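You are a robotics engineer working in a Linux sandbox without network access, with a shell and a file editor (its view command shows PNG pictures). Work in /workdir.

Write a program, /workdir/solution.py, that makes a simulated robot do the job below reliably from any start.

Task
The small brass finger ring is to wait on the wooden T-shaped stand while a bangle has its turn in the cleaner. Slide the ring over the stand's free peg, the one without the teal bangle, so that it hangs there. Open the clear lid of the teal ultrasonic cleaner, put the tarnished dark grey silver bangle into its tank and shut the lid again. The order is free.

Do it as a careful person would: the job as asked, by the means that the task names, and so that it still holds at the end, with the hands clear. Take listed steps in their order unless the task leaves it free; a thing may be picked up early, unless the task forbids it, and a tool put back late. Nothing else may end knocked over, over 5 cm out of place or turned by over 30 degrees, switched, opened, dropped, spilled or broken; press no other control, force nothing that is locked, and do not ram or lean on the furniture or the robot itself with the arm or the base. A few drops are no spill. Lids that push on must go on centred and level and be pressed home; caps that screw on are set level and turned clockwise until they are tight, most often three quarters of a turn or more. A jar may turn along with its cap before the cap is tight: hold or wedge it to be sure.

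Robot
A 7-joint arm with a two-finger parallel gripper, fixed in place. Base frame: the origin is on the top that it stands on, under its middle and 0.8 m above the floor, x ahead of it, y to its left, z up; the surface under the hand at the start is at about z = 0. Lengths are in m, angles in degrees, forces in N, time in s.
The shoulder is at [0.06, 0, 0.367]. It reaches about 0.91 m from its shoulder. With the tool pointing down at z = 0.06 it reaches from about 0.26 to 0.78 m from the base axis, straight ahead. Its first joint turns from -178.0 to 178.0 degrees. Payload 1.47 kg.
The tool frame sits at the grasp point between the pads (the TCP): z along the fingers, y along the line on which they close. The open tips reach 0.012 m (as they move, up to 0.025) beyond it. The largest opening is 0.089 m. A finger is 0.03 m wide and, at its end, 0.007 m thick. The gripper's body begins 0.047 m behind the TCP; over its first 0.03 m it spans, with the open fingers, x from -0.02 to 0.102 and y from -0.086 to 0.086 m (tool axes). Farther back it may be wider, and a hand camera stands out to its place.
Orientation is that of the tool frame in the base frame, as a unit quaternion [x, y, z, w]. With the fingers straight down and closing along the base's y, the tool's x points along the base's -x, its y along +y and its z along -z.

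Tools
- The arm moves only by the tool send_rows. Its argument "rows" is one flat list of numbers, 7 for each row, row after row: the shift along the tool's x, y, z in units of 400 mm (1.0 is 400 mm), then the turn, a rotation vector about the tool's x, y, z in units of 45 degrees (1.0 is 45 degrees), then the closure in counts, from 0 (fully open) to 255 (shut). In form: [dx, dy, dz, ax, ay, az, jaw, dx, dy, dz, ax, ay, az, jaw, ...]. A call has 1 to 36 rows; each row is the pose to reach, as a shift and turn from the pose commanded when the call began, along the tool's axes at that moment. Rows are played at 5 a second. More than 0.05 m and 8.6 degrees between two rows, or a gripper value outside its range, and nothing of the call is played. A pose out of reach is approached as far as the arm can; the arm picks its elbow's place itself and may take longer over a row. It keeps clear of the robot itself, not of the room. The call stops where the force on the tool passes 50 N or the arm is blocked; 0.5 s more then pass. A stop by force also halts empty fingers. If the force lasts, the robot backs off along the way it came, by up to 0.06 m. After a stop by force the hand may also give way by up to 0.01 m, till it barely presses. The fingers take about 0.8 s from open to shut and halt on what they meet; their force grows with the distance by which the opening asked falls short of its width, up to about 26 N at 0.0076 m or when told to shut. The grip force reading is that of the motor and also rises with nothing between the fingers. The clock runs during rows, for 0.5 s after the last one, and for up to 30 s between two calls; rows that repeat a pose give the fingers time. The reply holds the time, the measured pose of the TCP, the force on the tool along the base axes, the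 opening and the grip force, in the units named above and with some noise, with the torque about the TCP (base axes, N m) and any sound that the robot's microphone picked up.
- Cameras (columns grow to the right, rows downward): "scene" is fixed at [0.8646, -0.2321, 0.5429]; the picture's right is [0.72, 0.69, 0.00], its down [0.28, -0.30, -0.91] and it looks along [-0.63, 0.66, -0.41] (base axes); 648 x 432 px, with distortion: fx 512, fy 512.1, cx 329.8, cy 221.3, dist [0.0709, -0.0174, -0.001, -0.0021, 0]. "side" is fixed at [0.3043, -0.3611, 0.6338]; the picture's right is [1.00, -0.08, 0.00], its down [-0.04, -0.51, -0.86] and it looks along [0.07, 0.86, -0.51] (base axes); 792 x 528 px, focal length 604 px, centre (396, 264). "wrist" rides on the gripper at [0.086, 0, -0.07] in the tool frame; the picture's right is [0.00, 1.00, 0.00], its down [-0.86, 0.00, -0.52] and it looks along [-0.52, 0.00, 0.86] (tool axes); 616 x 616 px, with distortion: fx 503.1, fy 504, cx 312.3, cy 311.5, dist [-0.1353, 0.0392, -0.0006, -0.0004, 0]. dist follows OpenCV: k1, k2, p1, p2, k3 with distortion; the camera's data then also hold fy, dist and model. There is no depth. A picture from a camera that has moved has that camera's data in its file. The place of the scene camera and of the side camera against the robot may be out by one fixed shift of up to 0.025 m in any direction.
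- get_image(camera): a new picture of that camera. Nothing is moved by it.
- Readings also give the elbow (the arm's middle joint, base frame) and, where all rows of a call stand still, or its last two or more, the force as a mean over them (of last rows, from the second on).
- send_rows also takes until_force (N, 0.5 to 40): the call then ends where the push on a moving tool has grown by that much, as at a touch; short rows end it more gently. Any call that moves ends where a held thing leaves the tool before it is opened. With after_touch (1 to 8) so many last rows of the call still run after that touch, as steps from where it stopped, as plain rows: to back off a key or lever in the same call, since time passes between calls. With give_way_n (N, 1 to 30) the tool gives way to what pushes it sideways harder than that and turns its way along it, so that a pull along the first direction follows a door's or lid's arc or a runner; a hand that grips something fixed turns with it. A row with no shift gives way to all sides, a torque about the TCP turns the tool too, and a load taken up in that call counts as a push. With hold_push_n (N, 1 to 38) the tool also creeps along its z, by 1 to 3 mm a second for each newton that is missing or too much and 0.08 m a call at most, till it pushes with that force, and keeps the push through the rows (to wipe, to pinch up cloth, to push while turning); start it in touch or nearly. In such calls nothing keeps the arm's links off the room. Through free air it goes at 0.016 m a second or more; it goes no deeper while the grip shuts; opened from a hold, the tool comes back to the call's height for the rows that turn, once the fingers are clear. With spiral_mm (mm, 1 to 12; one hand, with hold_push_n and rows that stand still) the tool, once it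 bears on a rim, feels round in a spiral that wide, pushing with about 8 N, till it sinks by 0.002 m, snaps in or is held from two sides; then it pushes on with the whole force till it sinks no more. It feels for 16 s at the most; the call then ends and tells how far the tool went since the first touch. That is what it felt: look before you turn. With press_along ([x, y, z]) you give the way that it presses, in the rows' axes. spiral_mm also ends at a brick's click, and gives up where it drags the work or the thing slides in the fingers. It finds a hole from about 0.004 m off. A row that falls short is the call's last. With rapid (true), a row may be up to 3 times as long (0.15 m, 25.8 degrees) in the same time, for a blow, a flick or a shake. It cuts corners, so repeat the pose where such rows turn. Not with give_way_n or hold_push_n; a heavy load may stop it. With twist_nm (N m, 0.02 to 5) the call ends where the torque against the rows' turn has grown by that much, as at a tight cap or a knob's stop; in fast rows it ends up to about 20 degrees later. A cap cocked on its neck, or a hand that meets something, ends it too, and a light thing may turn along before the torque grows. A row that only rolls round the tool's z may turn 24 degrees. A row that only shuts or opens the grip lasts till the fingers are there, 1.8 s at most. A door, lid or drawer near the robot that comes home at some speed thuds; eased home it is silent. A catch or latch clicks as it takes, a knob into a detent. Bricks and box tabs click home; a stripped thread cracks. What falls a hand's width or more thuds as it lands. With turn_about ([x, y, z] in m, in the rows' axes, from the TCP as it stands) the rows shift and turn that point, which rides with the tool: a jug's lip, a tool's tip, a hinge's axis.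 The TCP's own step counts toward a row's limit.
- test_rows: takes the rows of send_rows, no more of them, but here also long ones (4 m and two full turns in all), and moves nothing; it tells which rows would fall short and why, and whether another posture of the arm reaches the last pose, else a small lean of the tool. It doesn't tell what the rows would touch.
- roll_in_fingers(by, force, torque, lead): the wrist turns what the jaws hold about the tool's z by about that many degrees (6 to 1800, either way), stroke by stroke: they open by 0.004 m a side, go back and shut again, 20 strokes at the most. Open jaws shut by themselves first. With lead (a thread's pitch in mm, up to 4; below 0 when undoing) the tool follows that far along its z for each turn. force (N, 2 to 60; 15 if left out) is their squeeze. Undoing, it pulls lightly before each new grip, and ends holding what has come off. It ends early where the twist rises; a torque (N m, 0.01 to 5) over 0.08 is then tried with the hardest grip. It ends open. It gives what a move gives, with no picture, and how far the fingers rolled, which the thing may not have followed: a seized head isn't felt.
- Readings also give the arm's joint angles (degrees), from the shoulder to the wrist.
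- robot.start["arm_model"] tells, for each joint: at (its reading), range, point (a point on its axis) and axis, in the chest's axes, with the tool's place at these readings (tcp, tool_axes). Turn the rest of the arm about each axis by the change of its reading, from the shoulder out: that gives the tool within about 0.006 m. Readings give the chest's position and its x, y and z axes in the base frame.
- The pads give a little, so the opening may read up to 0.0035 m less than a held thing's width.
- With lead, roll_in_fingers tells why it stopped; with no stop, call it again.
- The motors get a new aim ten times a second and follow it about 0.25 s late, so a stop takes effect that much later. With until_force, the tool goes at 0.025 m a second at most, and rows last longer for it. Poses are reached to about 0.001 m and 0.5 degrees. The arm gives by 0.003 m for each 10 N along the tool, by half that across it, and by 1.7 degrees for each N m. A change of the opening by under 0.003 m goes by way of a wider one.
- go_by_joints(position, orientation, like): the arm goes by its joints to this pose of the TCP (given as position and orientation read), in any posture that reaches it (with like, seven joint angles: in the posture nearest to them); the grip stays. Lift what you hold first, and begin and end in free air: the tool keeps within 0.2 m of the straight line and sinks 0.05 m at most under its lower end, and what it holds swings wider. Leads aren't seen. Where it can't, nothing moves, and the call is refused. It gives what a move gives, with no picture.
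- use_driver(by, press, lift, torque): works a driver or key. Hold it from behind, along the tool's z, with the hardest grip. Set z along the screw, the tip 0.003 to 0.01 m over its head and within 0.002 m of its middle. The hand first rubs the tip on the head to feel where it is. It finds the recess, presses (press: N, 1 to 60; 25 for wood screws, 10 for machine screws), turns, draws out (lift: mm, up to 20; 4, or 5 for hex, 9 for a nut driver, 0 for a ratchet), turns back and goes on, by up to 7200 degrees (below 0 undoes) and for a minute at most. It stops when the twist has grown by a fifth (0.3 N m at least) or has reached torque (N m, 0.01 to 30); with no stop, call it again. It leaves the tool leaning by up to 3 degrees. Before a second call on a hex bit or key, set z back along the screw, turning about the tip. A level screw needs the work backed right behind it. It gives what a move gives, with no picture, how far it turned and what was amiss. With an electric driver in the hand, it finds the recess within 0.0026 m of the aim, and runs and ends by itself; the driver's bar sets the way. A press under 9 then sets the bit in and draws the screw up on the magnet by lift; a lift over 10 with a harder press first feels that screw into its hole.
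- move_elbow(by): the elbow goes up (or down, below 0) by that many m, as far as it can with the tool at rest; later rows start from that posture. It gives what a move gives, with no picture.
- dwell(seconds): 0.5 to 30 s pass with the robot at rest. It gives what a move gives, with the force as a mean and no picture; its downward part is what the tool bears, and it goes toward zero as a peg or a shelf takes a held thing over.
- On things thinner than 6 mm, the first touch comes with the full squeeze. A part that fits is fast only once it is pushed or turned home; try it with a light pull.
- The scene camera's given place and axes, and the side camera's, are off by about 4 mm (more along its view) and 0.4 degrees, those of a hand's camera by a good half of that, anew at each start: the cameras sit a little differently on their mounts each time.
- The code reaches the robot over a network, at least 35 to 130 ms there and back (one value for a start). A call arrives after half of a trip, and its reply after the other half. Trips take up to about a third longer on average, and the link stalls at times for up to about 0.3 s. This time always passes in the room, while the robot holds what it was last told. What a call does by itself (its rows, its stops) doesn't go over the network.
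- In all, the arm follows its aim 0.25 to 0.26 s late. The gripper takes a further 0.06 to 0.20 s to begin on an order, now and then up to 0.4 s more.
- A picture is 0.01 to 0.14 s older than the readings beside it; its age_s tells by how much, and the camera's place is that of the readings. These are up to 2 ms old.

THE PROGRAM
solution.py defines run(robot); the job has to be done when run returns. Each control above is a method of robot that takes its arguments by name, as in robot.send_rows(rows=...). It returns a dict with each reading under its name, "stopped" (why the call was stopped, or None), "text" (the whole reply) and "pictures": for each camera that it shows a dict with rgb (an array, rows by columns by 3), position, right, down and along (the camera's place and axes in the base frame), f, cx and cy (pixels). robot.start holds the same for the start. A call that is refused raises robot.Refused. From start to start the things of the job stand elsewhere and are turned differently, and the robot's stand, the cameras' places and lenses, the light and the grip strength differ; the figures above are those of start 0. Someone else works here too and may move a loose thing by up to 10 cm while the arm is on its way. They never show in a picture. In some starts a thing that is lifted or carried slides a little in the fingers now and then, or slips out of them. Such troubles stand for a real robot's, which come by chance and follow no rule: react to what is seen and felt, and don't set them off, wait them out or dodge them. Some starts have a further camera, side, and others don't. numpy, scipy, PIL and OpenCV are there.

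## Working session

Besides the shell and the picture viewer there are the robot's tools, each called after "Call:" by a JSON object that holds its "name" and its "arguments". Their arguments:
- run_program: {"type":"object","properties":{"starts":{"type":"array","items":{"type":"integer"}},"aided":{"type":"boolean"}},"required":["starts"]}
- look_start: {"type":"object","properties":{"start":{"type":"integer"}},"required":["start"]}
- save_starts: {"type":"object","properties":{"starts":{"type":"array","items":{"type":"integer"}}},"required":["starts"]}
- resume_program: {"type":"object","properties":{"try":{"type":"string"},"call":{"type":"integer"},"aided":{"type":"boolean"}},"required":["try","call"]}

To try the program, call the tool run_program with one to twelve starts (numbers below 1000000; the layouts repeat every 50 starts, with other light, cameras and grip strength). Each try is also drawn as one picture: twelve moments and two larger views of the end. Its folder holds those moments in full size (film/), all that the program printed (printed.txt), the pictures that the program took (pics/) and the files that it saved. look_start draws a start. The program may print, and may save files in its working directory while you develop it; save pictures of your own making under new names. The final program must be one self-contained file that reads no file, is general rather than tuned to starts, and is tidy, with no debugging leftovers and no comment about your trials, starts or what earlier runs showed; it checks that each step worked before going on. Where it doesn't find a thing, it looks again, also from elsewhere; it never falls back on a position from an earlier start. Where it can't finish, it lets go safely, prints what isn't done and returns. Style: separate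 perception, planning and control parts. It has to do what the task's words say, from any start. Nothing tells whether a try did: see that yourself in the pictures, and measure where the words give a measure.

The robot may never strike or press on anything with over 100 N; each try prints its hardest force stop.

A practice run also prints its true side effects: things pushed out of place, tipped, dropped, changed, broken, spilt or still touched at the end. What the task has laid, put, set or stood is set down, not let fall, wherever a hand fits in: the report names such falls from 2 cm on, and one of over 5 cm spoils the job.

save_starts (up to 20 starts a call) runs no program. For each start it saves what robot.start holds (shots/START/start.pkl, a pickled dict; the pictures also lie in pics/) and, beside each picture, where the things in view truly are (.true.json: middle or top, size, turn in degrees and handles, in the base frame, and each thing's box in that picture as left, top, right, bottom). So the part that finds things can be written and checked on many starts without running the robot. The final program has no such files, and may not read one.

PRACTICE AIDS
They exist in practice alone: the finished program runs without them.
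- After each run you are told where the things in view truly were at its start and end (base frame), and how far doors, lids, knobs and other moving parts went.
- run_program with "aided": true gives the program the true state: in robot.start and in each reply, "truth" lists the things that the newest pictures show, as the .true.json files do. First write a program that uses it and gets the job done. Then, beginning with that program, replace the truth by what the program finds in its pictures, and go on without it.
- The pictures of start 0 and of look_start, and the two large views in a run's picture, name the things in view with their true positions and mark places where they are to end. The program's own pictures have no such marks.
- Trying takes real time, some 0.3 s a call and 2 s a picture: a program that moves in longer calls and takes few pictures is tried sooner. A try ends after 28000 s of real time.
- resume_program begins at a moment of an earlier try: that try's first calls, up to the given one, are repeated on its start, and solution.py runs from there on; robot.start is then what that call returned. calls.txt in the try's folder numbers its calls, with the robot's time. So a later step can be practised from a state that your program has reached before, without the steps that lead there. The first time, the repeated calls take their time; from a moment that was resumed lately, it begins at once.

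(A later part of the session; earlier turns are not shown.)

Call:
{"name": "run_program", "arguments": {"starts": [14,3,8,11,16,13]}}

```text
start 14: the program ran to its end; ended at 197 s after 93 calls; force stops 0; side effects: none; picture: runs/034_start14/film.png
truly, at the start (base frame, m): grimy brass ring middle [0.537, 0.02, 0.002], turned 158.0 degrees; right peg of the stand top [0.497, 0.43, 0.215], turned 0.0 degrees; cleaner's lid middle [0.61, 0.358, 0.095], turned to -0.0 degrees (shut 0.0, open 100.0); grimy silver bangle middle [0.603, -0.032, 0.002], turned -154.0 degrees; cleaner's tank top [0.61, 0.36, 0.035], turned 0.0 degrees; enamelled bangle middle [0.393, 0.444, 0.191], turned 0.0 degrees; engraved barrel bead middle [0.186, 0.339, 0.005], turned 99.0 degrees; zigzag tube bead middle [0.181, 0.316, 0.005], turned 60.0 degrees; zigzag tube bead middle [0.183, 0.325, 0.004], turned 71.0 degrees; engraved barrel bead middle [0.214, 0.356, 0.006], turned -65.0 degrees; zigzag tube bead middle [0.195, 0.313, 0.005], turned 80.0 degrees; zigzag tube bead middle [0.195, 0.322, 0.004], turned -173.0 degrees; zigzag tube bead middle [0.186, 0.308, 0.004], turned 105.0 degrees; twisted glass bead middle [0.148, 0.299, 0.005], turned 162.0 degrees; striped glass pendant middle [0.139, 0.322, 0.004], turned 8.0 degrees; large crystal bead middle [0.12, 0.33, 0.005], turned 140.0 degrees
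truly, at the end (base frame, m): grimy brass ring middle [0.537, 0.02, 0.002], turned 158.0 degrees; right peg of the stand top [0.497, 0.43, 0.215], turned 0.0 degrees; cleaner's lid middle [0.61, 0.433, 0.161], turned to 98.0 degrees (shut 0.0, open 100.0); grimy silver bangle middle [0.609, 0.36, 0.038], turned -123.0 degrees; cleaner's tank top [0.61, 0.36, 0.035], turned 0.0 degrees; ultrasonic cleaner middle [0.61, 0.341, 0.046], turned 0.0 degrees; cleaner's time key middle [0.57, 0.28, 0.035], slid to -0.0 (shut 0.0, open 0.002); cleaner's start key middle [0.65, 0.28, 0.035], slid to -0.0 (shut 0.0, open 0.002); enamelled bangle middle [0.393, 0.444, 0.191], turned 0.0 degrees; display stand middle [0.443, 0.44, 0.114], turned 0.0 degrees; ultrasonic cleaner cord middle [0.612, 0.519, 0.011]; UV lamp middle [0.825, 0.38, 0.036], turned 0.0 degrees; ultrasonic cleaner plug middle [0.62, 0.598, 0.08], turned 0.0 degrees; UV lamp's start key middle [0.865, 0.35, 0.073], slid to -0.0 (shut 0.0, open 0.002); UV lamp's drawer middle [0.825, 0.355, 0.018], slid to 0.0 (shut 0.0, open 0.085); resin bezel pendant middle [0.76, 0.163, 0.002], turned 0.0 degrees
truly, parts that move: cleaner's lid turns from 0 (shut) to 100 (open) degrees: -0 at the start, -0 to 98 on the way, 98 at the end; threaded glass bead turns from -152 (shut) to 168 (open) degrees: -0 at the start, -0 to -0 on the way, -0 at the end; threaded crystal bead turns from -205 (shut) to 115 (open) degrees: -0 at the start, -0 to -0 on the way, -0 at the end; earring hook turns from -100 (shut) to 100 (open) degrees: -0 at the start, -0 to -0 on the way, -0 at the end; cleaner's time key slides from 0 (shut) to 2 (open) mm: -0 at the start, -0 to -0 on the way, -0 at the end; cleaner's start key slides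 from 0 (shut) to 2 (open) mm: -0 at the start, -0 to -0 on the way, -0 at the end; UV lamp's start key slides from 0 (shut) to 2 (open) mm: -0 at the start, -0 to -0 on the way, -0 at the end; UV lamp's drawer slides from 0 (shut) to 85 (open) mm: 0 at the start, 0 to 0 on the way, 0 at the end
let go at [  -0.9 -118.6  124.1] [-179.9   -0.1  -90.2]
check_hold: the bangle slipped out of the fingers
result True

start 3: the program ran to its end; ended at 196 s after 88 calls; force stops 0; side effects: none; picture: runs/034_start3/film.png
truly, at the start (base frame, m): grimy brass ring middle [0.575, 0.049, 0.002], turned 104.0 degrees; right peg of the stand top [0.397, 0.43, 0.215], turned 0.0 degrees; cleaner's lid middle [0.51, 0.358, 0.095], turned to -0.0 degrees (shut 0.0, open 100.0); grimy silver bangle middle [0.502, -0.023, 0.002], turned -99.0 degrees; cleaner's tank top [0.51, 0.36, 0.035], turned 0.0 degrees; enamelled bangle middle [0.293, 0.444, 0.191], turned 0.0 degrees; display stand middle [0.343, 0.44, 0.114], turned 0.0 degrees; amber resin bead middle [0.194, 0.436, 0.012], turned 0.0 degrees; whole cowrie shell middle [0.209, 0.403, 0.005], turned -89.0 degrees; ground-open cowrie shell middle [0.202, 0.383, 0.006], turned -30.0 degrees; ground-open cowrie shell middle [0.191, 0.404, 0.005], turned -96.0 degrees; pliers handle middle [0.166, 0.447, 0.01], turned to -0.0 degrees (shut 0.0, open 26.0); spiral bead middle [0.161, 0.394, 0.006], turned -3.0 degrees; spiral bead earring middle [0.149, 0.392, 0.006], turned 0.0 degrees; head pin middle [0.181, 0.391, 0.001], turned 0.0 degrees; small wooden bead middle [0.194, 0.354, 0.003], turned -8.0 degrees
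truly, at the end (base frame, m): grimy brass ring middle [0.575, 0.049, 0.002], turned 104.0 degrees; right peg of the stand top [0.397, 0.43, 0.215], turned 0.0 degrees; cleaner's lid middle [0.51, 0.433, 0.161], turned to 97.8 degrees (shut 0.0, open 100.0); grimy silver bangle middle [0.51, 0.361, 0.038], turned -57.0 degrees; cleaner's tank top [0.51, 0.36, 0.035], turned 0.0 degrees; ultrasonic cleaner middle [0.51, 0.341, 0.046], turned 0.0 degrees; cleaner's time key middle [0.47, 0.28, 0.035], slid to -0.0 (shut 0.0, open 0.002); cleaner's start key middle [0.55, 0.28, 0.035], slid to -0.0 (shut 0.0, open 0.002); enamelled bangle middle [0.293, 0.444, 0.191], turned 0.0 degrees; display stand middle [0.343, 0.44, 0.114], turned 0.0 degrees; ultrasonic cleaner cord middle [0.512, 0.519, 0.011]; ultrasonic cleaner plug middle [0.52, 0.598, 0.08], turned 0.0 degrees; UV lamp middle [0.725, 0.38, 0.036], turned 0.0 degrees; small glass bead middle [0.266, 0.332, 0.002], turned -21.0 degrees; UV lamp's drawer middle [0.725, 0.355, 0.018], slid to 0.0 (shut 0.0, open 0.085); UV lamp's start key middle [0.765, 0.35, 0.073], slid to -0.0 (shut 0.0, open 0.002)
truly, parts that move: cleaner's lid turns from 0 (shut) to 100 (open) degrees: -0 at the start, -0 to 97.8 on the way, 97.8 at the end; pliers handle turns from 0 (shut) to 26 (open) degrees: -0 at the start, -0 to -0 on the way, -0 at the end; cleaner's time key slides from 0 (shut) to 2 (open) mm: -0 at the start, -0 to -0 on the way, -0 at the end; cleaner's start key slides from 0 (shut) to 2 (open) mm: -0 at the start, -0 to -0 on the way, -0 at the end; earring hook turns from -100 (shut) to 100 (open) degrees: -0 at the start, -0 to -0 on the way, -0 at the end; UV lamp's start key slides from 0 (shut) to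 2 (open) mm: -0 at the start, -0 to -0 on the way, -0 at the end; UV lamp's drawer slides from 0 (shut) to 85 (open) mm: 0 at the start, 0 to 0 on the way, 0 at the end
let go at [  -0.3 -100.1  124.8] [-179.8   -0.   -90. ]
check_hold: the bangle slipped out of the fingers
result True

start 8: the program ran to its end; ended at 200 s after 94 calls; force stops 0; side effects: none; picture: runs/034_start8/film.png
truly, at the start (base frame, m): grimy brass ring middle [0.439, 0.167, 0.002], turned 11.0 degrees; right peg of the stand top [0.397, 0.43, 0.215], turned 0.0 degrees; cleaner's lid middle [0.51, 0.358, 0.095], turned to -0.0 degrees (shut 0.0, open 100.0); grimy silver bangle middle [0.589, 0.096, 0.002], turned 92.0 degrees; cleaner's tank top [0.51, 0.36, 0.035], turned 0.0 degrees; enamelled bangle middle [0.293, 0.444, 0.191], turned 0.0 degrees; abalone shell middle [0.104, 0.457, 0.008], turned 0.0 degrees; engraved barrel bead middle [0.114, 0.356, 0.006], turned -65.0 degrees; spiral bead earring middle [0.149, 0.392, 0.006], turned 0.0 degrees; wire hoop middle [0.072, 0.412, 0.004], turned 62.0 degrees; brooch needle middle [0.12, 0.383, 0.002], turned to -0.0 degrees (shut 0.0, open 120.0); wire hoop middle [0.073, 0.413, 0.003], turned 80.0 degrees; brooch needle middle [0.13, 0.408, 0.002], turned to -0.0 degrees (shut 0.0, open 120.0); spiral bead middle [0.161, 0.394, 0.006], turned -3.0 degrees; wire hoop middle [0.072, 0.411, 0.002], turned 65.0 degrees; pliers handle middle [0.166, 0.447, 0.01], turned to -0.0 degrees (shut 0.0, open 26.0)
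truly, at the end (base frame, m): grimy brass ring middle [0.439, 0.167, 0.002], turned 11.0 degrees; right peg of the stand top [0.397, 0.43, 0.215], turned 0.0 degrees; cleaner's lid middle [0.51, 0.433, 0.161], turned to 97.8 degrees (shut 0.0, open 100.0); grimy silver bangle middle [0.511, 0.361, 0.038], turned 99.0 degrees; cleaner's tank top [0.51, 0.36, 0.035], turned 0.0 degrees; ultrasonic cleaner middle [0.51, 0.341, 0.046], turned 0.0 degrees; cleaner's time key middle [0.47, 0.28, 0.035], slid to -0.0 (shut 0.0, open 0.002); enamelled bangle middle [0.293, 0.444, 0.191], turned 0.0 degrees; cleaner's start key middle [0.55, 0.28, 0.035], slid to -0.0 (shut 0.0, open 0.002); display stand middle [0.343, 0.44, 0.114], turned 0.0 degrees; ultrasonic cleaner cord middle [0.512, 0.519, 0.011]; ultrasonic cleaner plug middle [0.52, 0.598, 0.08], turned 0.0 degrees; UV lamp middle [0.725, 0.38, 0.036], turned 0.0 degrees; small glass bead middle [0.266, 0.332, 0.002], turned -21.0 degrees; small glass bead middle [0.256, 0.353, 0.002], turned -83.0 degrees; UV lamp's start key middle [0.765, 0.35, 0.073], slid to -0.0 (shut 0.0, open 0.002)
truly, parts that move: cleaner's lid turns from 0 (shut) to 100 (open) degrees: -0 at the start, -0 to 97.8 on the way, 97.8 at the end; brooch needle turns from 0 (shut) to 120 (open) degrees: -0 at the start, -0 to -0 on the way, -0 at the end; brooch needle turns from 0 (shut) to 120 (open) degrees: -0 at the start, -0 to -0 on the way, -0 at the end; pliers handle turns from 0 (shut) to 26 (open) degrees: -0 at the start, -0 to -0 on the way, -0 at the end; cleaner's time key slides from 0 (shut) to 2 (open) mm: -0 at the start, -0 to -0 on the way, -0 at the end; cleaner's start key slides from 0 (shut) to 2 (open) mm: -0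 at the start, -0 to -0 on the way, -0 at the end; earring hook turns from -100 (shut) to 100 (open) degrees: -0 at the start, -0 to -0 on the way, -0 at the end; UV lamp's start key slides from 0 (shut) to 2 (open) mm: -0 at the start, -0 to -0 on the way, -0 at the end
let go at [ -0.2 -82.4 124.1] [180.   -0.2 -89.7]
check_hold: the bangle slipped out of the fingers
result True

start 11: the program ran to its end; ended at 169 s after 92 calls; force stops 0; side effects: none; picture: runs/034_start11/film.png
truly, at the start (base frame, m): grimy brass ring middle [0.604, 0.231, 0.002], turned -176.0 degrees; right peg of the stand top [0.497, 0.43, 0.215], turned 0.0 degrees; cleaner's lid middle [0.61, 0.358, 0.095], turned to -0.0 degrees (shut 0.0, open 100.0); grimy silver bangle middle [0.452, 0.26, 0.002], turned 110.0 degrees; enamelled bangle middle [0.393, 0.444, 0.191], turned 0.0 degrees
truly, at the end (base frame, m): grimy brass ring middle [0.604, 0.231, 0.002], turned -176.0 degrees; right peg of the stand top [0.497, 0.43, 0.215], turned 0.0 degrees; cleaner's lid middle [0.61, 0.433, 0.161], turned to 98.1 degrees (shut 0.0, open 100.0); grimy silver bangle middle [0.609, 0.359, 0.038], turned -107.0 degrees; cleaner's tank top [0.61, 0.36, 0.035], turned 0.0 degrees; ultrasonic cleaner middle [0.61, 0.341, 0.046], turned 0.0 degrees; cleaner's time key middle [0.57, 0.28, 0.035], slid to -0.0 (shut 0.0, open 0.002); cleaner's start key middle [0.65, 0.28, 0.035], slid to -0.0 (shut 0.0, open 0.002); enamelled bangle middle [0.393, 0.444, 0.191], turned 0.0 degrees; display stand middle [0.443, 0.44, 0.114], turned 0.0 degrees; ultrasonic cleaner cord middle [0.612, 0.519, 0.011]; UV lamp middle [0.825, 0.38, 0.036], turned 0.0 degrees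; ultrasonic cleaner plug middle [0.62, 0.598, 0.08], turned 0.0 degrees; UV lamp's start key middle [0.865, 0.35, 0.073], slid to -0.0 (shut 0.0, open 0.002); UV lamp's drawer middle [0.825, 0.355, 0.018], slid to 0.0 (shut 0.0, open 0.085); resin bezel pendant middle [0.76, 0.163, 0.002], turned 0.0 degrees
truly, parts that move: cleaner's lid turns from 0 (shut) to 100 (open) degrees: -0 at the start, -0 to 98.1 on the way, 98.1 at the end; pliers handle turns from 0 (shut) to 26 (open) degrees: -0 at the start, -0 to -0 on the way, -0 at the end; threaded glass bead turns from -152 (shut) to 168 (open) degrees: -0 at the start, -0 to -0 on the way, -0 at the end; earring hook turns from -100 (shut) to 100 (open) degrees: -0 at the start, -0 to -0 on the way, -0 at the end; cleaner's time key slides from 0 (shut) to 2 (open) mm: -0 at the start, -0 to -0 on the way, -0 at the end; cleaner's start key slides from 0 (shut) to 2 (open) mm: -0 at the start, -0 to -0 on the way, -0 at the end; UV lamp's start key slides from 0 (shut) to 2 (open) mm: -0 at the start, -0 to -0 on the way, -0 at the end; UV lamp's drawer slides from 0 (shut) to 85 (open) mm: 0 at the start, 0 to 0 on the way, 0 at the end
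let go at [  0.1 -69.  125.6] [180.    0.  -90.1]
check_hold: the bangle slipped out of the fingers
result True

start 16: the program ran to its end; ended at 905 s after 290 calls; force stops 0; side effects: none; picture: runs/034_start16/film.png
truly, at the start (base frame, m): grimy brass ring middle [0.321, 0.061, 0.002], turned 156.0 degrees; right peg of the stand top [0.447, 0.43, 0.215], turned 0.0 degrees; cleaner's lid middle [0.56, 0.358, 0.095], turned to -0.0 degrees (shut 0.0, open 100.0); grimy silver bangle middle [0.649, 0.055, 0.002], turned -55.0 degrees; cleaner's tank top [0.56, 0.36, 0.035], turned 0.0 degrees; enamelled bangle middle [0.343, 0.444, 0.191], turned 0.0 degrees; display stand middle [0.393, 0.44, 0.114], turned 0.0 degrees; pliers handle middle [0.216, 0.447, 0.01], turned to -0.0 degrees (shut 0.0, open 26.0); amber resin bead middle [0.244, 0.436, 0.012], turned 0.0 degrees; round-nose pliers middle [0.183, 0.465, 0.008], turned 0.0 degrees; abalone shell middle [0.154, 0.457, 0.008], turned 0.0 degrees; spiral bead earring middle [0.199, 0.392, 0.006], turned 0.0 degrees; spiral bead middle [0.211, 0.394, 0.006], turned -3.0 degrees; brooch needle middle [0.18, 0.408, 0.002], turned to -0.0 degrees (shut 0.0, open 120.0); ground-open cowrie shell middle [0.241, 0.404, 0.005], turned -96.0 degrees; brooch pin middle [0.181, 0.408, 0.002], turned 25.0 degrees
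truly, at the end (base frame, m): grimy brass ring middle [0.321, 0.061, 0.002], turned 156.0 degrees; right peg of the stand top [0.447, 0.43, 0.215], turned 0.0 degrees; cleaner's lid middle [0.56, 0.433, 0.161], turned to 98.2 degrees (shut 0.0, open 100.0); grimy silver bangle middle [0.56, 0.361, 0.038], turned -101.0 degrees; cleaner's tank top [0.56, 0.36, 0.035], turned 0.0 degrees; ultrasonic cleaner middle [0.56, 0.341, 0.046], turned 0.0 degrees; cleaner's time key middle [0.52, 0.28, 0.035], slid to -0.0 (shut 0.0, open 0.002); cleaner's start key middle [0.6, 0.28, 0.035], slid to -0.0 (shut 0.0, open 0.002); enamelled bangle middle [0.343, 0.444, 0.191], turned 0.0 degrees; display stand middle [0.393, 0.44, 0.114], turned 0.0 degrees; UV lamp middle [0.775, 0.38, 0.036], turned 0.0 degrees; ultrasonic cleaner cord middle [0.562, 0.519, 0.011]; ultrasonic cleaner plug middle [0.57, 0.598, 0.08], turned 0.0 degrees; UV lamp's start key middle [0.815, 0.35, 0.073], slid to -0.0 (shut 0.0, open 0.002); UV lamp's drawer middle [0.775, 0.355, 0.018], slid to 0.0 (shut 0.0, open 0.085); resin bezel pendant middle [0.71, 0.163, 0.002], turned 0.0 degrees
truly, parts that move: cleaner's lid turns from 0 (shut) to 100 (open) degrees: -0 at the start, -0 to 98.2 on the way, 98.2 at the end; pliers handle turns from 0 (shut) to 26 (open) degrees: -0 at the start, -0 to -0 on the way, -0 at the end; brooch needle turns from 0 (shut) to 120 (open) degrees: -0 at the start, -0 to -0 on the way, -0 at the end; cleaner's time key slides from 0 (shut) to 2 (open) mm: -0 at the start, -0 to -0 on the way, -0 at the end; earring hook turns from -100 (shut) to 100 (open) degrees: -0 at the start, -0 to -0 on the way, -0 at the end; cleaner's start key slides from 0 (shut) to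 2 (open) mm: -0 at the start, -0 to -0 on the way, -0 at the end; UV lamp's start key slides from 0 (shut) to 2 (open) mm: -0 at the start, -0 to -0 on the way, -0 at the end; UV lamp's drawer slides from 0 (shut) to 85 (open) mm: 0 at the start, 0 to 0 on the way, 0 at the end
let go at [  0.1 -56.1 123.1] [179.9   0.1 -89.9]
check_hold: the bangle slipped out of the fingers
go_to: there is no clear way to where the hand has to go
load_bangle: the bangle is not in sight
go_to: there is no clear way to where the hand has to go
load_bangle: the bangle is not in sight
result True

start 13: the program ran to its end; ended at 1150 s after 349 calls; force stops 0; side effects: none; picture: runs/034_start13/film.png
truly, at the start (base frame, m): grimy brass ring middle [0.578, 0.102, 0.002], turned -11.0 degrees; right peg of the stand top [0.397, 0.43, 0.215], turned 0.0 degrees; cleaner's lid middle [0.51, 0.358, 0.095], turned to -0.0 degrees (shut 0.0, open 100.0); grimy silver bangle middle [0.498, 0.145, 0.002], turned -174.0 degrees; cleaner's tank top [0.51, 0.36, 0.035], turned 0.0 degrees; enamelled bangle middle [0.293, 0.444, 0.191], turned 0.0 degrees; cleaner's time key middle [0.47, 0.28, 0.035], slid to -0.0 (shut 0.0, open 0.002); display stand middle [0.343, 0.44, 0.114], turned 0.0 degrees; ultrasonic cleaner middle [0.51, 0.341, 0.046], turned 0.0 degrees; cleaner's start key middle [0.55, 0.28, 0.035], slid to -0.0 (shut 0.0, open 0.002)
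truly, at the end (base frame, m): grimy brass ring middle [0.578, 0.102, 0.002], turned -11.0 degrees; right peg of the stand top [0.397, 0.43, 0.215], turned 0.0 degrees; cleaner's lid middle [0.51, 0.433, 0.161], turned to 97.8 degrees (shut 0.0, open 100.0); grimy silver bangle middle [0.51, 0.32, 0.068], turned -167.0 degrees; cleaner's tank top [0.51, 0.36, 0.035], turned 0.0 degrees; ultrasonic cleaner middle [0.51, 0.341, 0.046], turned 0.0 degrees; cleaner's time key middle [0.47, 0.28, 0.035], slid to -0.0 (shut 0.0, open 0.002); enamelled bangle middle [0.293, 0.444, 0.191], turned 0.0 degrees; cleaner's start key middle [0.55, 0.28, 0.035], slid to -0.0 (shut 0.0, open 0.002); display stand middle [0.343, 0.44, 0.114], turned 0.0 degrees; ultrasonic cleaner cord middle [0.512, 0.519, 0.011]; ultrasonic cleaner plug middle [0.52, 0.598, 0.08], turned 0.0 degrees; UV lamp middle [0.725, 0.38, 0.036], turned 0.0 degrees; small glass bead middle [0.266, 0.332, 0.002], turned -21.0 degrees; small glass bead middle [0.256, 0.353, 0.002], turned -83.0 degrees; UV lamp's drawer middle [0.725, 0.355, 0.018], slid to 0.0 (shut 0.0, open 0.085)
truly, parts that move: cleaner's lid turns from 0 (shut) to 100 (open) degrees: -0 at the start, -0 to 97.8 on the way, 97.8 at the end; cleaner's time key slides from 0 (shut) to 2 (open) mm: -0 at the start, -0 to -0 on the way, -0 at the end; cleaner's start key slides from 0 (shut) to 2 (open) mm: -0 at the start, -0 to -0 on the way, -0 at the end; earring hook turns from -100 (shut) to 100 (open) degrees: -0 at the start, -0 to -0 on the way, -0 at the end; UV lamp's start key slides from 0 (shut) to 2 (open) mm: -0 at the start, -0 to -0 on the way, -0 at the end; UV lamp's drawer slides from 0 (shut) to 85 (open) mm: 0 at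 the start, 0 to 0 on the way, 0 at the end; pliers handle turns from 0 (shut) to 26 (open) degrees: -0 at the start, -0 to -0 on the way, -0 at the end; threaded glass bead turns from -152 (shut) to 168 (open) degrees: -0 at the start, -0 to -0 on the way, -0 at the end
let go at [ -0.8 -42.9 124. ] [-179.8   -0.   -89.6]
check_hold: the bangle slipped out of the fingers
go_to: there is no clear way to where the hand has to go
load_bangle: the bangle is not in sight
go_to: there is no clear way to where the hand has to go
load_bangle: the bangle is not in sight
go_to: there is no clear way to where the hand has to go
load_bangle: the bangle is not in sight
result False
```

```bash
cd /workdir && ls && ls runs | tail -20 && wc -l src/*.py && cat dev/build.sh
```

```text
__pycache__
dev
pics
runs
shots
solution.py
src
src_v1
src_v2
src_v3
src_v4
start0
tab.py
v
030_start9
031_start30
031_start31
031_start32
031_start33
031_start34
031_start4
032_start4
033_start11
033_start12
033_start13
033_start14
033_start3
033_start8
034_start11
034_start13
034_start14
034_start16
034_start3
034_start8
  115 src/0_geometry.py
  157 src/1_models.py
  405 src/2_perception.py
  434 src/3_planning.py
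   94 src/4_control.py
  453 src/5_task.py
 1658 total
#!/bin/bash
# dev build: sources + logging wrapper
cd /workdir
cat src/[0-5]_*.py > solution.py
cat >> solution.py <<'P'


def fmt(P): return f"{np.round(P[:3,3]*1000,1)} {np.round(Rotation.from_matrix(P[:3,:3]).as_euler('xyz',degrees=True),1)}"
np.set_printoptions(suppress=True, linewidth=200)
P
[ -n "$1" ] && cat "$1" >> solution.py
cat dev/hook.py >> solution.py
python -m py_compile solution.py
```

```bash
cd /workdir && cat src/0_geometry.py src/1_models.py
```

```text
"""Put a bangle into an ultrasonic cleaner and hang a ring on a T-shaped stand.

Lengths are in m and poses are 4x4 matrices. The cleaner and the stand each have a frame
with its origin on the table under their middle, x to their right and y to their back.
"""
import collections
import functools
import itertools

import cv2
import numpy as np
from scipy.spatial.transform import Rotation


class Trouble(Exception):
    """A step did not work out."""


# ------------------------------------------------------------------------------ geometry

def unit(v):
    v = np.asarray(v, float)
    return v / (np.linalg.norm(v, axis=-1, keepdims=True) + 1e-12)


def rigid(position=(0, 0, 0), rotation=np.eye(3)):
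    pose = np.eye(4)
    pose[:3, :3], pose[:3, 3] = rotation, position
    return pose


def shift(x=0.0, y=0.0, z=0.0):
    return rigid((x, y, z))


def turn(axis, degrees):
    return rigid(rotation=Rotation.from_euler(axis, degrees, degrees=True).as_matrix())


def twist(vector):
    """Pose from a shift and a rotation vector."""
    return rigid(vector[:3], cv2.Rodrigues(np.array(vector[3:], float))[0])


def untwist(pose):
    return np.r_[pose[:3, 3], Rotation.from_matrix(pose[:3, :3]).as_rotvec()]


def inverse(pose):
    return rigid(-pose[:3, 3] @ pose[:3, :3], pose[:3, :3].T)


def apply(pose, points):
    return np.asarray(points) @ pose[:3, :3].T + pose[:3, 3]


def separation(a, b):
    """Distance and angle in degrees between two poses."""
    step = untwist(inverse(a) @ b)
    return np.linalg.norm(step[:3]), np.degrees(np.linalg.norm(step[3:]))


def blend(a, b, share):
    """The pose at a share of the straight way from one pose to another."""
    return a @ twist(untwist(inverse(a) @ b) * share)


def heading(vector):
    return np.degrees(np.arctan2(vector[1], vector[0]))


def wrap(degrees):
    return (degrees + 180) % 360 - 180


def circle(count):
    angles = (np.arange(count) + 0.5) * 2 * np.pi / count
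    return np.c_[np.cos(angles), np.sin(angles), np.zeros(count)]


def lattice(box, step):
    """Points that fill a box (x0, x1, y0, y1, z0, z1), corners included."""
    ticks = [np.linspace(a, b, int(np.ceil((b - a) / step)) + 1) for a, b in np.reshape(box, (3, 2))]
    return np.stack(np.meshgrid(*ticks), -1).reshape(-1, 3)


def corners(box):
    return lattice(box, 100)


def box_distance(points, box, rounding=0.0):
    """Signed distance of points from a box whose upright edges may be rounded."""
    def joined(parts):
        return np.linalg.norm(np.maximum(parts, 0), axis=-1) + np.minimum(parts.max(-1), 0)

    low, high = np.reshape(box, (3, 2)).T
    outside = np.maximum(low - points, points - high)
    return joined(np.stack([joined(outside[..., :2] + rounding) - rounding, outside[..., 2]], -1))


def boxes_distance(points, boxes):
    return np.min([box_distance(points, box) for box in boxes], 0)


def pinhole(points):
    return points[..., :2] / np.maximum(points[..., 2:], 1e-3)


def in_polygon(points, polygon):
    """Which points lie in a convex polygon with anticlockwise corners."""
    side, offset = np.roll(polygon, -1, 0) - polygon, points[:, None] - polygon
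    return (side[:, 0] * offset[..., 1] > side[:, 1] * offset[..., 0]).all(1)


DOWN = turn('x', 180)


# -------------------------------------------------------------------------------- models

class Solid:
    """Convex parts, given by their corners, that stand out from their ground in a tone."""

    def __init__(self, tone, *parts):
        self.tone, self.parts = tone, parts

    def outline(self, camera):
        """Points of the silhouette seen from a camera pose, and points just outside them."""
        to_camera = inverse(camera)
        hulls = []
        for part in self.parts:
            flat = pinhole(apply(to_camera, part)).astype(np.float32)
            order = cv2.convexHull(flat, returnPoints=False)[:, 0]
            hulls.append((part[order], flat[order]))
        points, beyond = [np.zeros((0, 3))], [np.zeros((0, 3))]
        for hull, flat in hulls:
            marks = np.r_[0, np.cumsum(np.linalg.norm(np.roll(flat, -1, 0) - flat, axis=1))]
            spots = np.arange(0.004, min(marks[-1], 6), 0.008)
            side = np.searchsorted(marks, spots) - 1
            along = (np.roll(hull, -1, 0) - hull)[side]
            edge = hull[side] + along * ((spots - marks[side]) / np.diff(marks)[side])[:, None]
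            outside = edge + 1e-4 * unit(np.cross(along, edge - camera[:3, 3]))
            for _, other in hulls:
                if other is not flat:
                    free = ~in_polygon(pinhole(apply(to_camera, outside)), other)
                    edge, outside = edge[free], outside[free]
            points.append(edge)
            beyond.append(outside)
        return np.vstack(points), np.vstack(beyond)


class Hoop:
    """A ring of round wire about the z axis, with its yellowness and ruddiness."""

    tone = 'tint'

    def __init__(self, name, radius, wire, colour, colour_slack):
        self.name, self.radius, self.wire = name, radius, wire
        self.colour, self.colour_slack = colour, colour_slack
        self.width = 2 * (radius + wire)

    def outline(self, camera):
        spokes = circle(48)
        core = spokes * self.radius
        across = unit(np.cross(np.cross([0, 0, 1], spokes), core - camera[:3, 3]))
        core, across = np.r_[core, core], np.r_[across, -across]
        return core + across * self.wire, core + across * (self.wire + 1e-4)


def rod(start, end, radius):
    """Corners of a rod that lies across the x axis."""
    start, end = np.array(start), np.array(end)
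    rim = radius * circle(12)[:, :2] @ [[1, 0, 0], np.cross(unit(end - start), [1, 0, 0])]
    return np.r_[start + rim, end + rim]


def tank_edge(margin):
    """The edge of the tank's opening, widened by a margin."""
    spokes = circle(64)
    return np.sign(spokes) * abs(spokes) ** 0.417 * [0.074 + margin, 0.051 + margin, 0] + [0, 0, 0.092]


RING = Hoop('ring', 0.010, 0.002, (0.12, 0.07), (0.085, 0.08))
BANGLE = Hoop('bangle', 0.032, 0.002, (0.015, 0.002), (0.045, 0.03))

TANK_FLOOR = 0.035
RIM_SPOT = np.array([0.0775, -0.022, 0.092])  # on the flat top of a side wall
HINGE = shift(0, 0.064, 0.095)
LID_OPEN = 98
TAB = Solid('light', corners([-0.018, 0.018, -0.076, -0.059, 0.0935, 0.097]))
CLEANER = [Solid('red', tank_edge(0)), Solid('dark', corners([-0.018, 0.018, -0.089, -0.071, 0.0345, 0.0345]))]
CLEANER_PATTERN = [('teal', 0.092, [(tank_edge(0.005), 1), (tank_edge(-0.008), -0.5), (tank_edge(-0.02), -0.5)])]


def cleaner_distance(points):
    """Signed distance from the cleaner's hollow body, its panel, its hinges and the wall behind it."""
    body = box_distance(points, [-0.087, 0.087, -0.063, 0.063, -1, 0.092], 0.028)
    tank = box_distance(points, [-0.072, 0.072, -0.049, 0.049, TANK_FLOOR, 1], 0.03)
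    others = [[-0.054, 0.054, -0.099, -0.06, 0, 0.038], [-0.052, 0.052, 0.055, 0.07, 0.08, 0.1], [-2, 2, 0.215, 2, 0, 2]]
    return np.minimum(np.maximum(body, -tank), boxes_distance(points, others))


def lid_distance(points):
    return np.minimum(box_distance(points, [-0.087, 0.087, -0.063, 0.063, 0.092, 0.098], 0.028),
                      box_distance(points, [-0.018, 0.018, -0.076, -0.059, 0.093, 0.098]))


PEG_X = 0.052
PEG = np.array([[0, 0.014, 0.212], [0, -0.0292, 0.212], [0, -0.0375, 0.218]])  # root, bend, tip
STAND_BOXES = [[-0.0745, 0.0745, -0.042, 0.042, 0, 0.015], [-0.0095, 0.0095, 0.016, 0.031, 0.015, 0.2],
               [-0.0745, 0.0745, 0.014, 0.033, 0.2, 0.2235]]
STAND_PARTS = [*map(corners, STAND_BOXES[1:]),
               *[rod(PEG[k] + [x, 0, 0], PEG[k + 1] + [x, 0, 0], 0.003) for x in (-PEG_X, PEG_X) for k in (0, 1)]]
STAND_LOOKS = [Solid('warm', corners(foot), *STAND_PARTS)  # with the sides of the foot lit, and with them in shade
               for foot in (STAND_BOXES[0], STAND_BOXES[0][:4] + [0.0145, 0.015])]
STAND_PATTERN = [('wood', 0.015, [(lattice([-0.07, 0.07, -0.038, 0.038, 0, 0], 0.008), 0.5),
                                  (lattice([-0.08, 0.08, -0.05, -0.05, 0, 0], 0.004), -0.25),
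                                  (lattice([-0.083, -0.083, -0.04, 0.04, 0, 0], 0.004), -0.125),
                                  (lattice([0.083, 0.083, -0.04, 0.04, 0, 0], 0.004), -0.125)]),
                 ('wood', 0.2235, [(lattice([-0.07, 0.07, 0.018, 0.029, 0, 0], 0.004), 0.5),
                                   (lattice([-0.08, 0.08, 0.044, 0.044, 0, 0], 0.004), -0.25)])]


def stand_distance(points, free_peg):
    """Signed distance from the stand with a bangle on each peg that is not known to be free."""
    pegs = [[x - half, x + half, -0.041, 0.014, bottom, 0.226] for x in (-PEG_X, PEG_X)
            for half, bottom in [(0.013, 0.193) if x == free_peg else (0.036, 0.15)]]
    return boxes_distance(points, STAND_BOXES + pegs)


WIDE_OPEN = 0.0889


def fingertip(gap):
    """How far the fingertips reach beyond the TCP at an opening."""
    return np.sqrt(0.055 ** 2 - ((gap - 0.018) / 2) ** 2) - 0.0299


def fingers(gap):
    """Pads, plates and ribs of both fingers in the tool frame."""
    parts = []
    for half, inner, outer, end, rounding in ((0.0148, 0.0002, 0.003, 0.00095, 0.003),
                                              (0.01615, 0.002, 0.0071, 0.00025, 0.0035),
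                                              (0.008, 0.004, 0.0134, 0.0126, 0.001)):
        arc = circle(16)[:4, :2] * rounding + [half - rounding, -end - rounding]
        profile = np.r_[arc, [[half, -0.039]]]
        plate = np.array([(side * x, y + gap / 2, z + fingertip(gap))
                          for x, z in profile for side in (-1, 1) for y in (inner, outer)])
        parts += [plate, plate * [1, -1, 1]]
    return Solid('dark', *parts)


def hand_boxes(gap):
    """Boxes in the tool frame round the fingers, their linkage, the body, the camera and the wrist."""
    y, z = gap / 2, fingertip(gap)
    half = [[-0.0162, 0.0162, y, y + 0.0071, z - 0.039, z],
            [-0.009, 0.009, y, y + 0.0134, z - 0.045, z - 0.0126],
            [-0.019, 0.019, y, y + 0.02, z - 0.052, z - 0.038],
            [-0.019, 0.019, y, y + 0.035, z - 0.066, z - 0.05],
            [-0.02, 0.02, 0, max(y + 0.042, 0.052), -0.09, z - 0.064]]
    mirrored = [[x0, x1, -y1, -y0, z0, z1] for x0, x1, y0, y1, z0, z1 in half]
    body = [[-0.032, 0.032, -0.05, 0.05, -0.135, -0.08], [-0.052, -0.02, -0.022, 0.022, -0.12, -0.077],
            [-0.012, 0.012, -0.056, 0.056, -0.165, -0.135], [0.03, 0.102, -0.018, 0.018, -0.14, -0.05]]
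    wrist = [[-x, x, -y, y, -0.29, -0.11] for x, y in ((0.04, 0.018), (0.031, 0.031), (0.018, 0.04))]
    return half + mirrored + body + wrist


@functools.lru_cache(maxsize=32)
def hand_points(gap):
    """Points all over the hand in the tool frame, closest together on the fingers."""
    boxes = hand_boxes(gap)
    points = np.vstack([lattice(box, 0.005 if box[5] > -0.02 else 0.015) for box in boxes])
    return points[boxes_distance(points, boxes) > -0.002]
```

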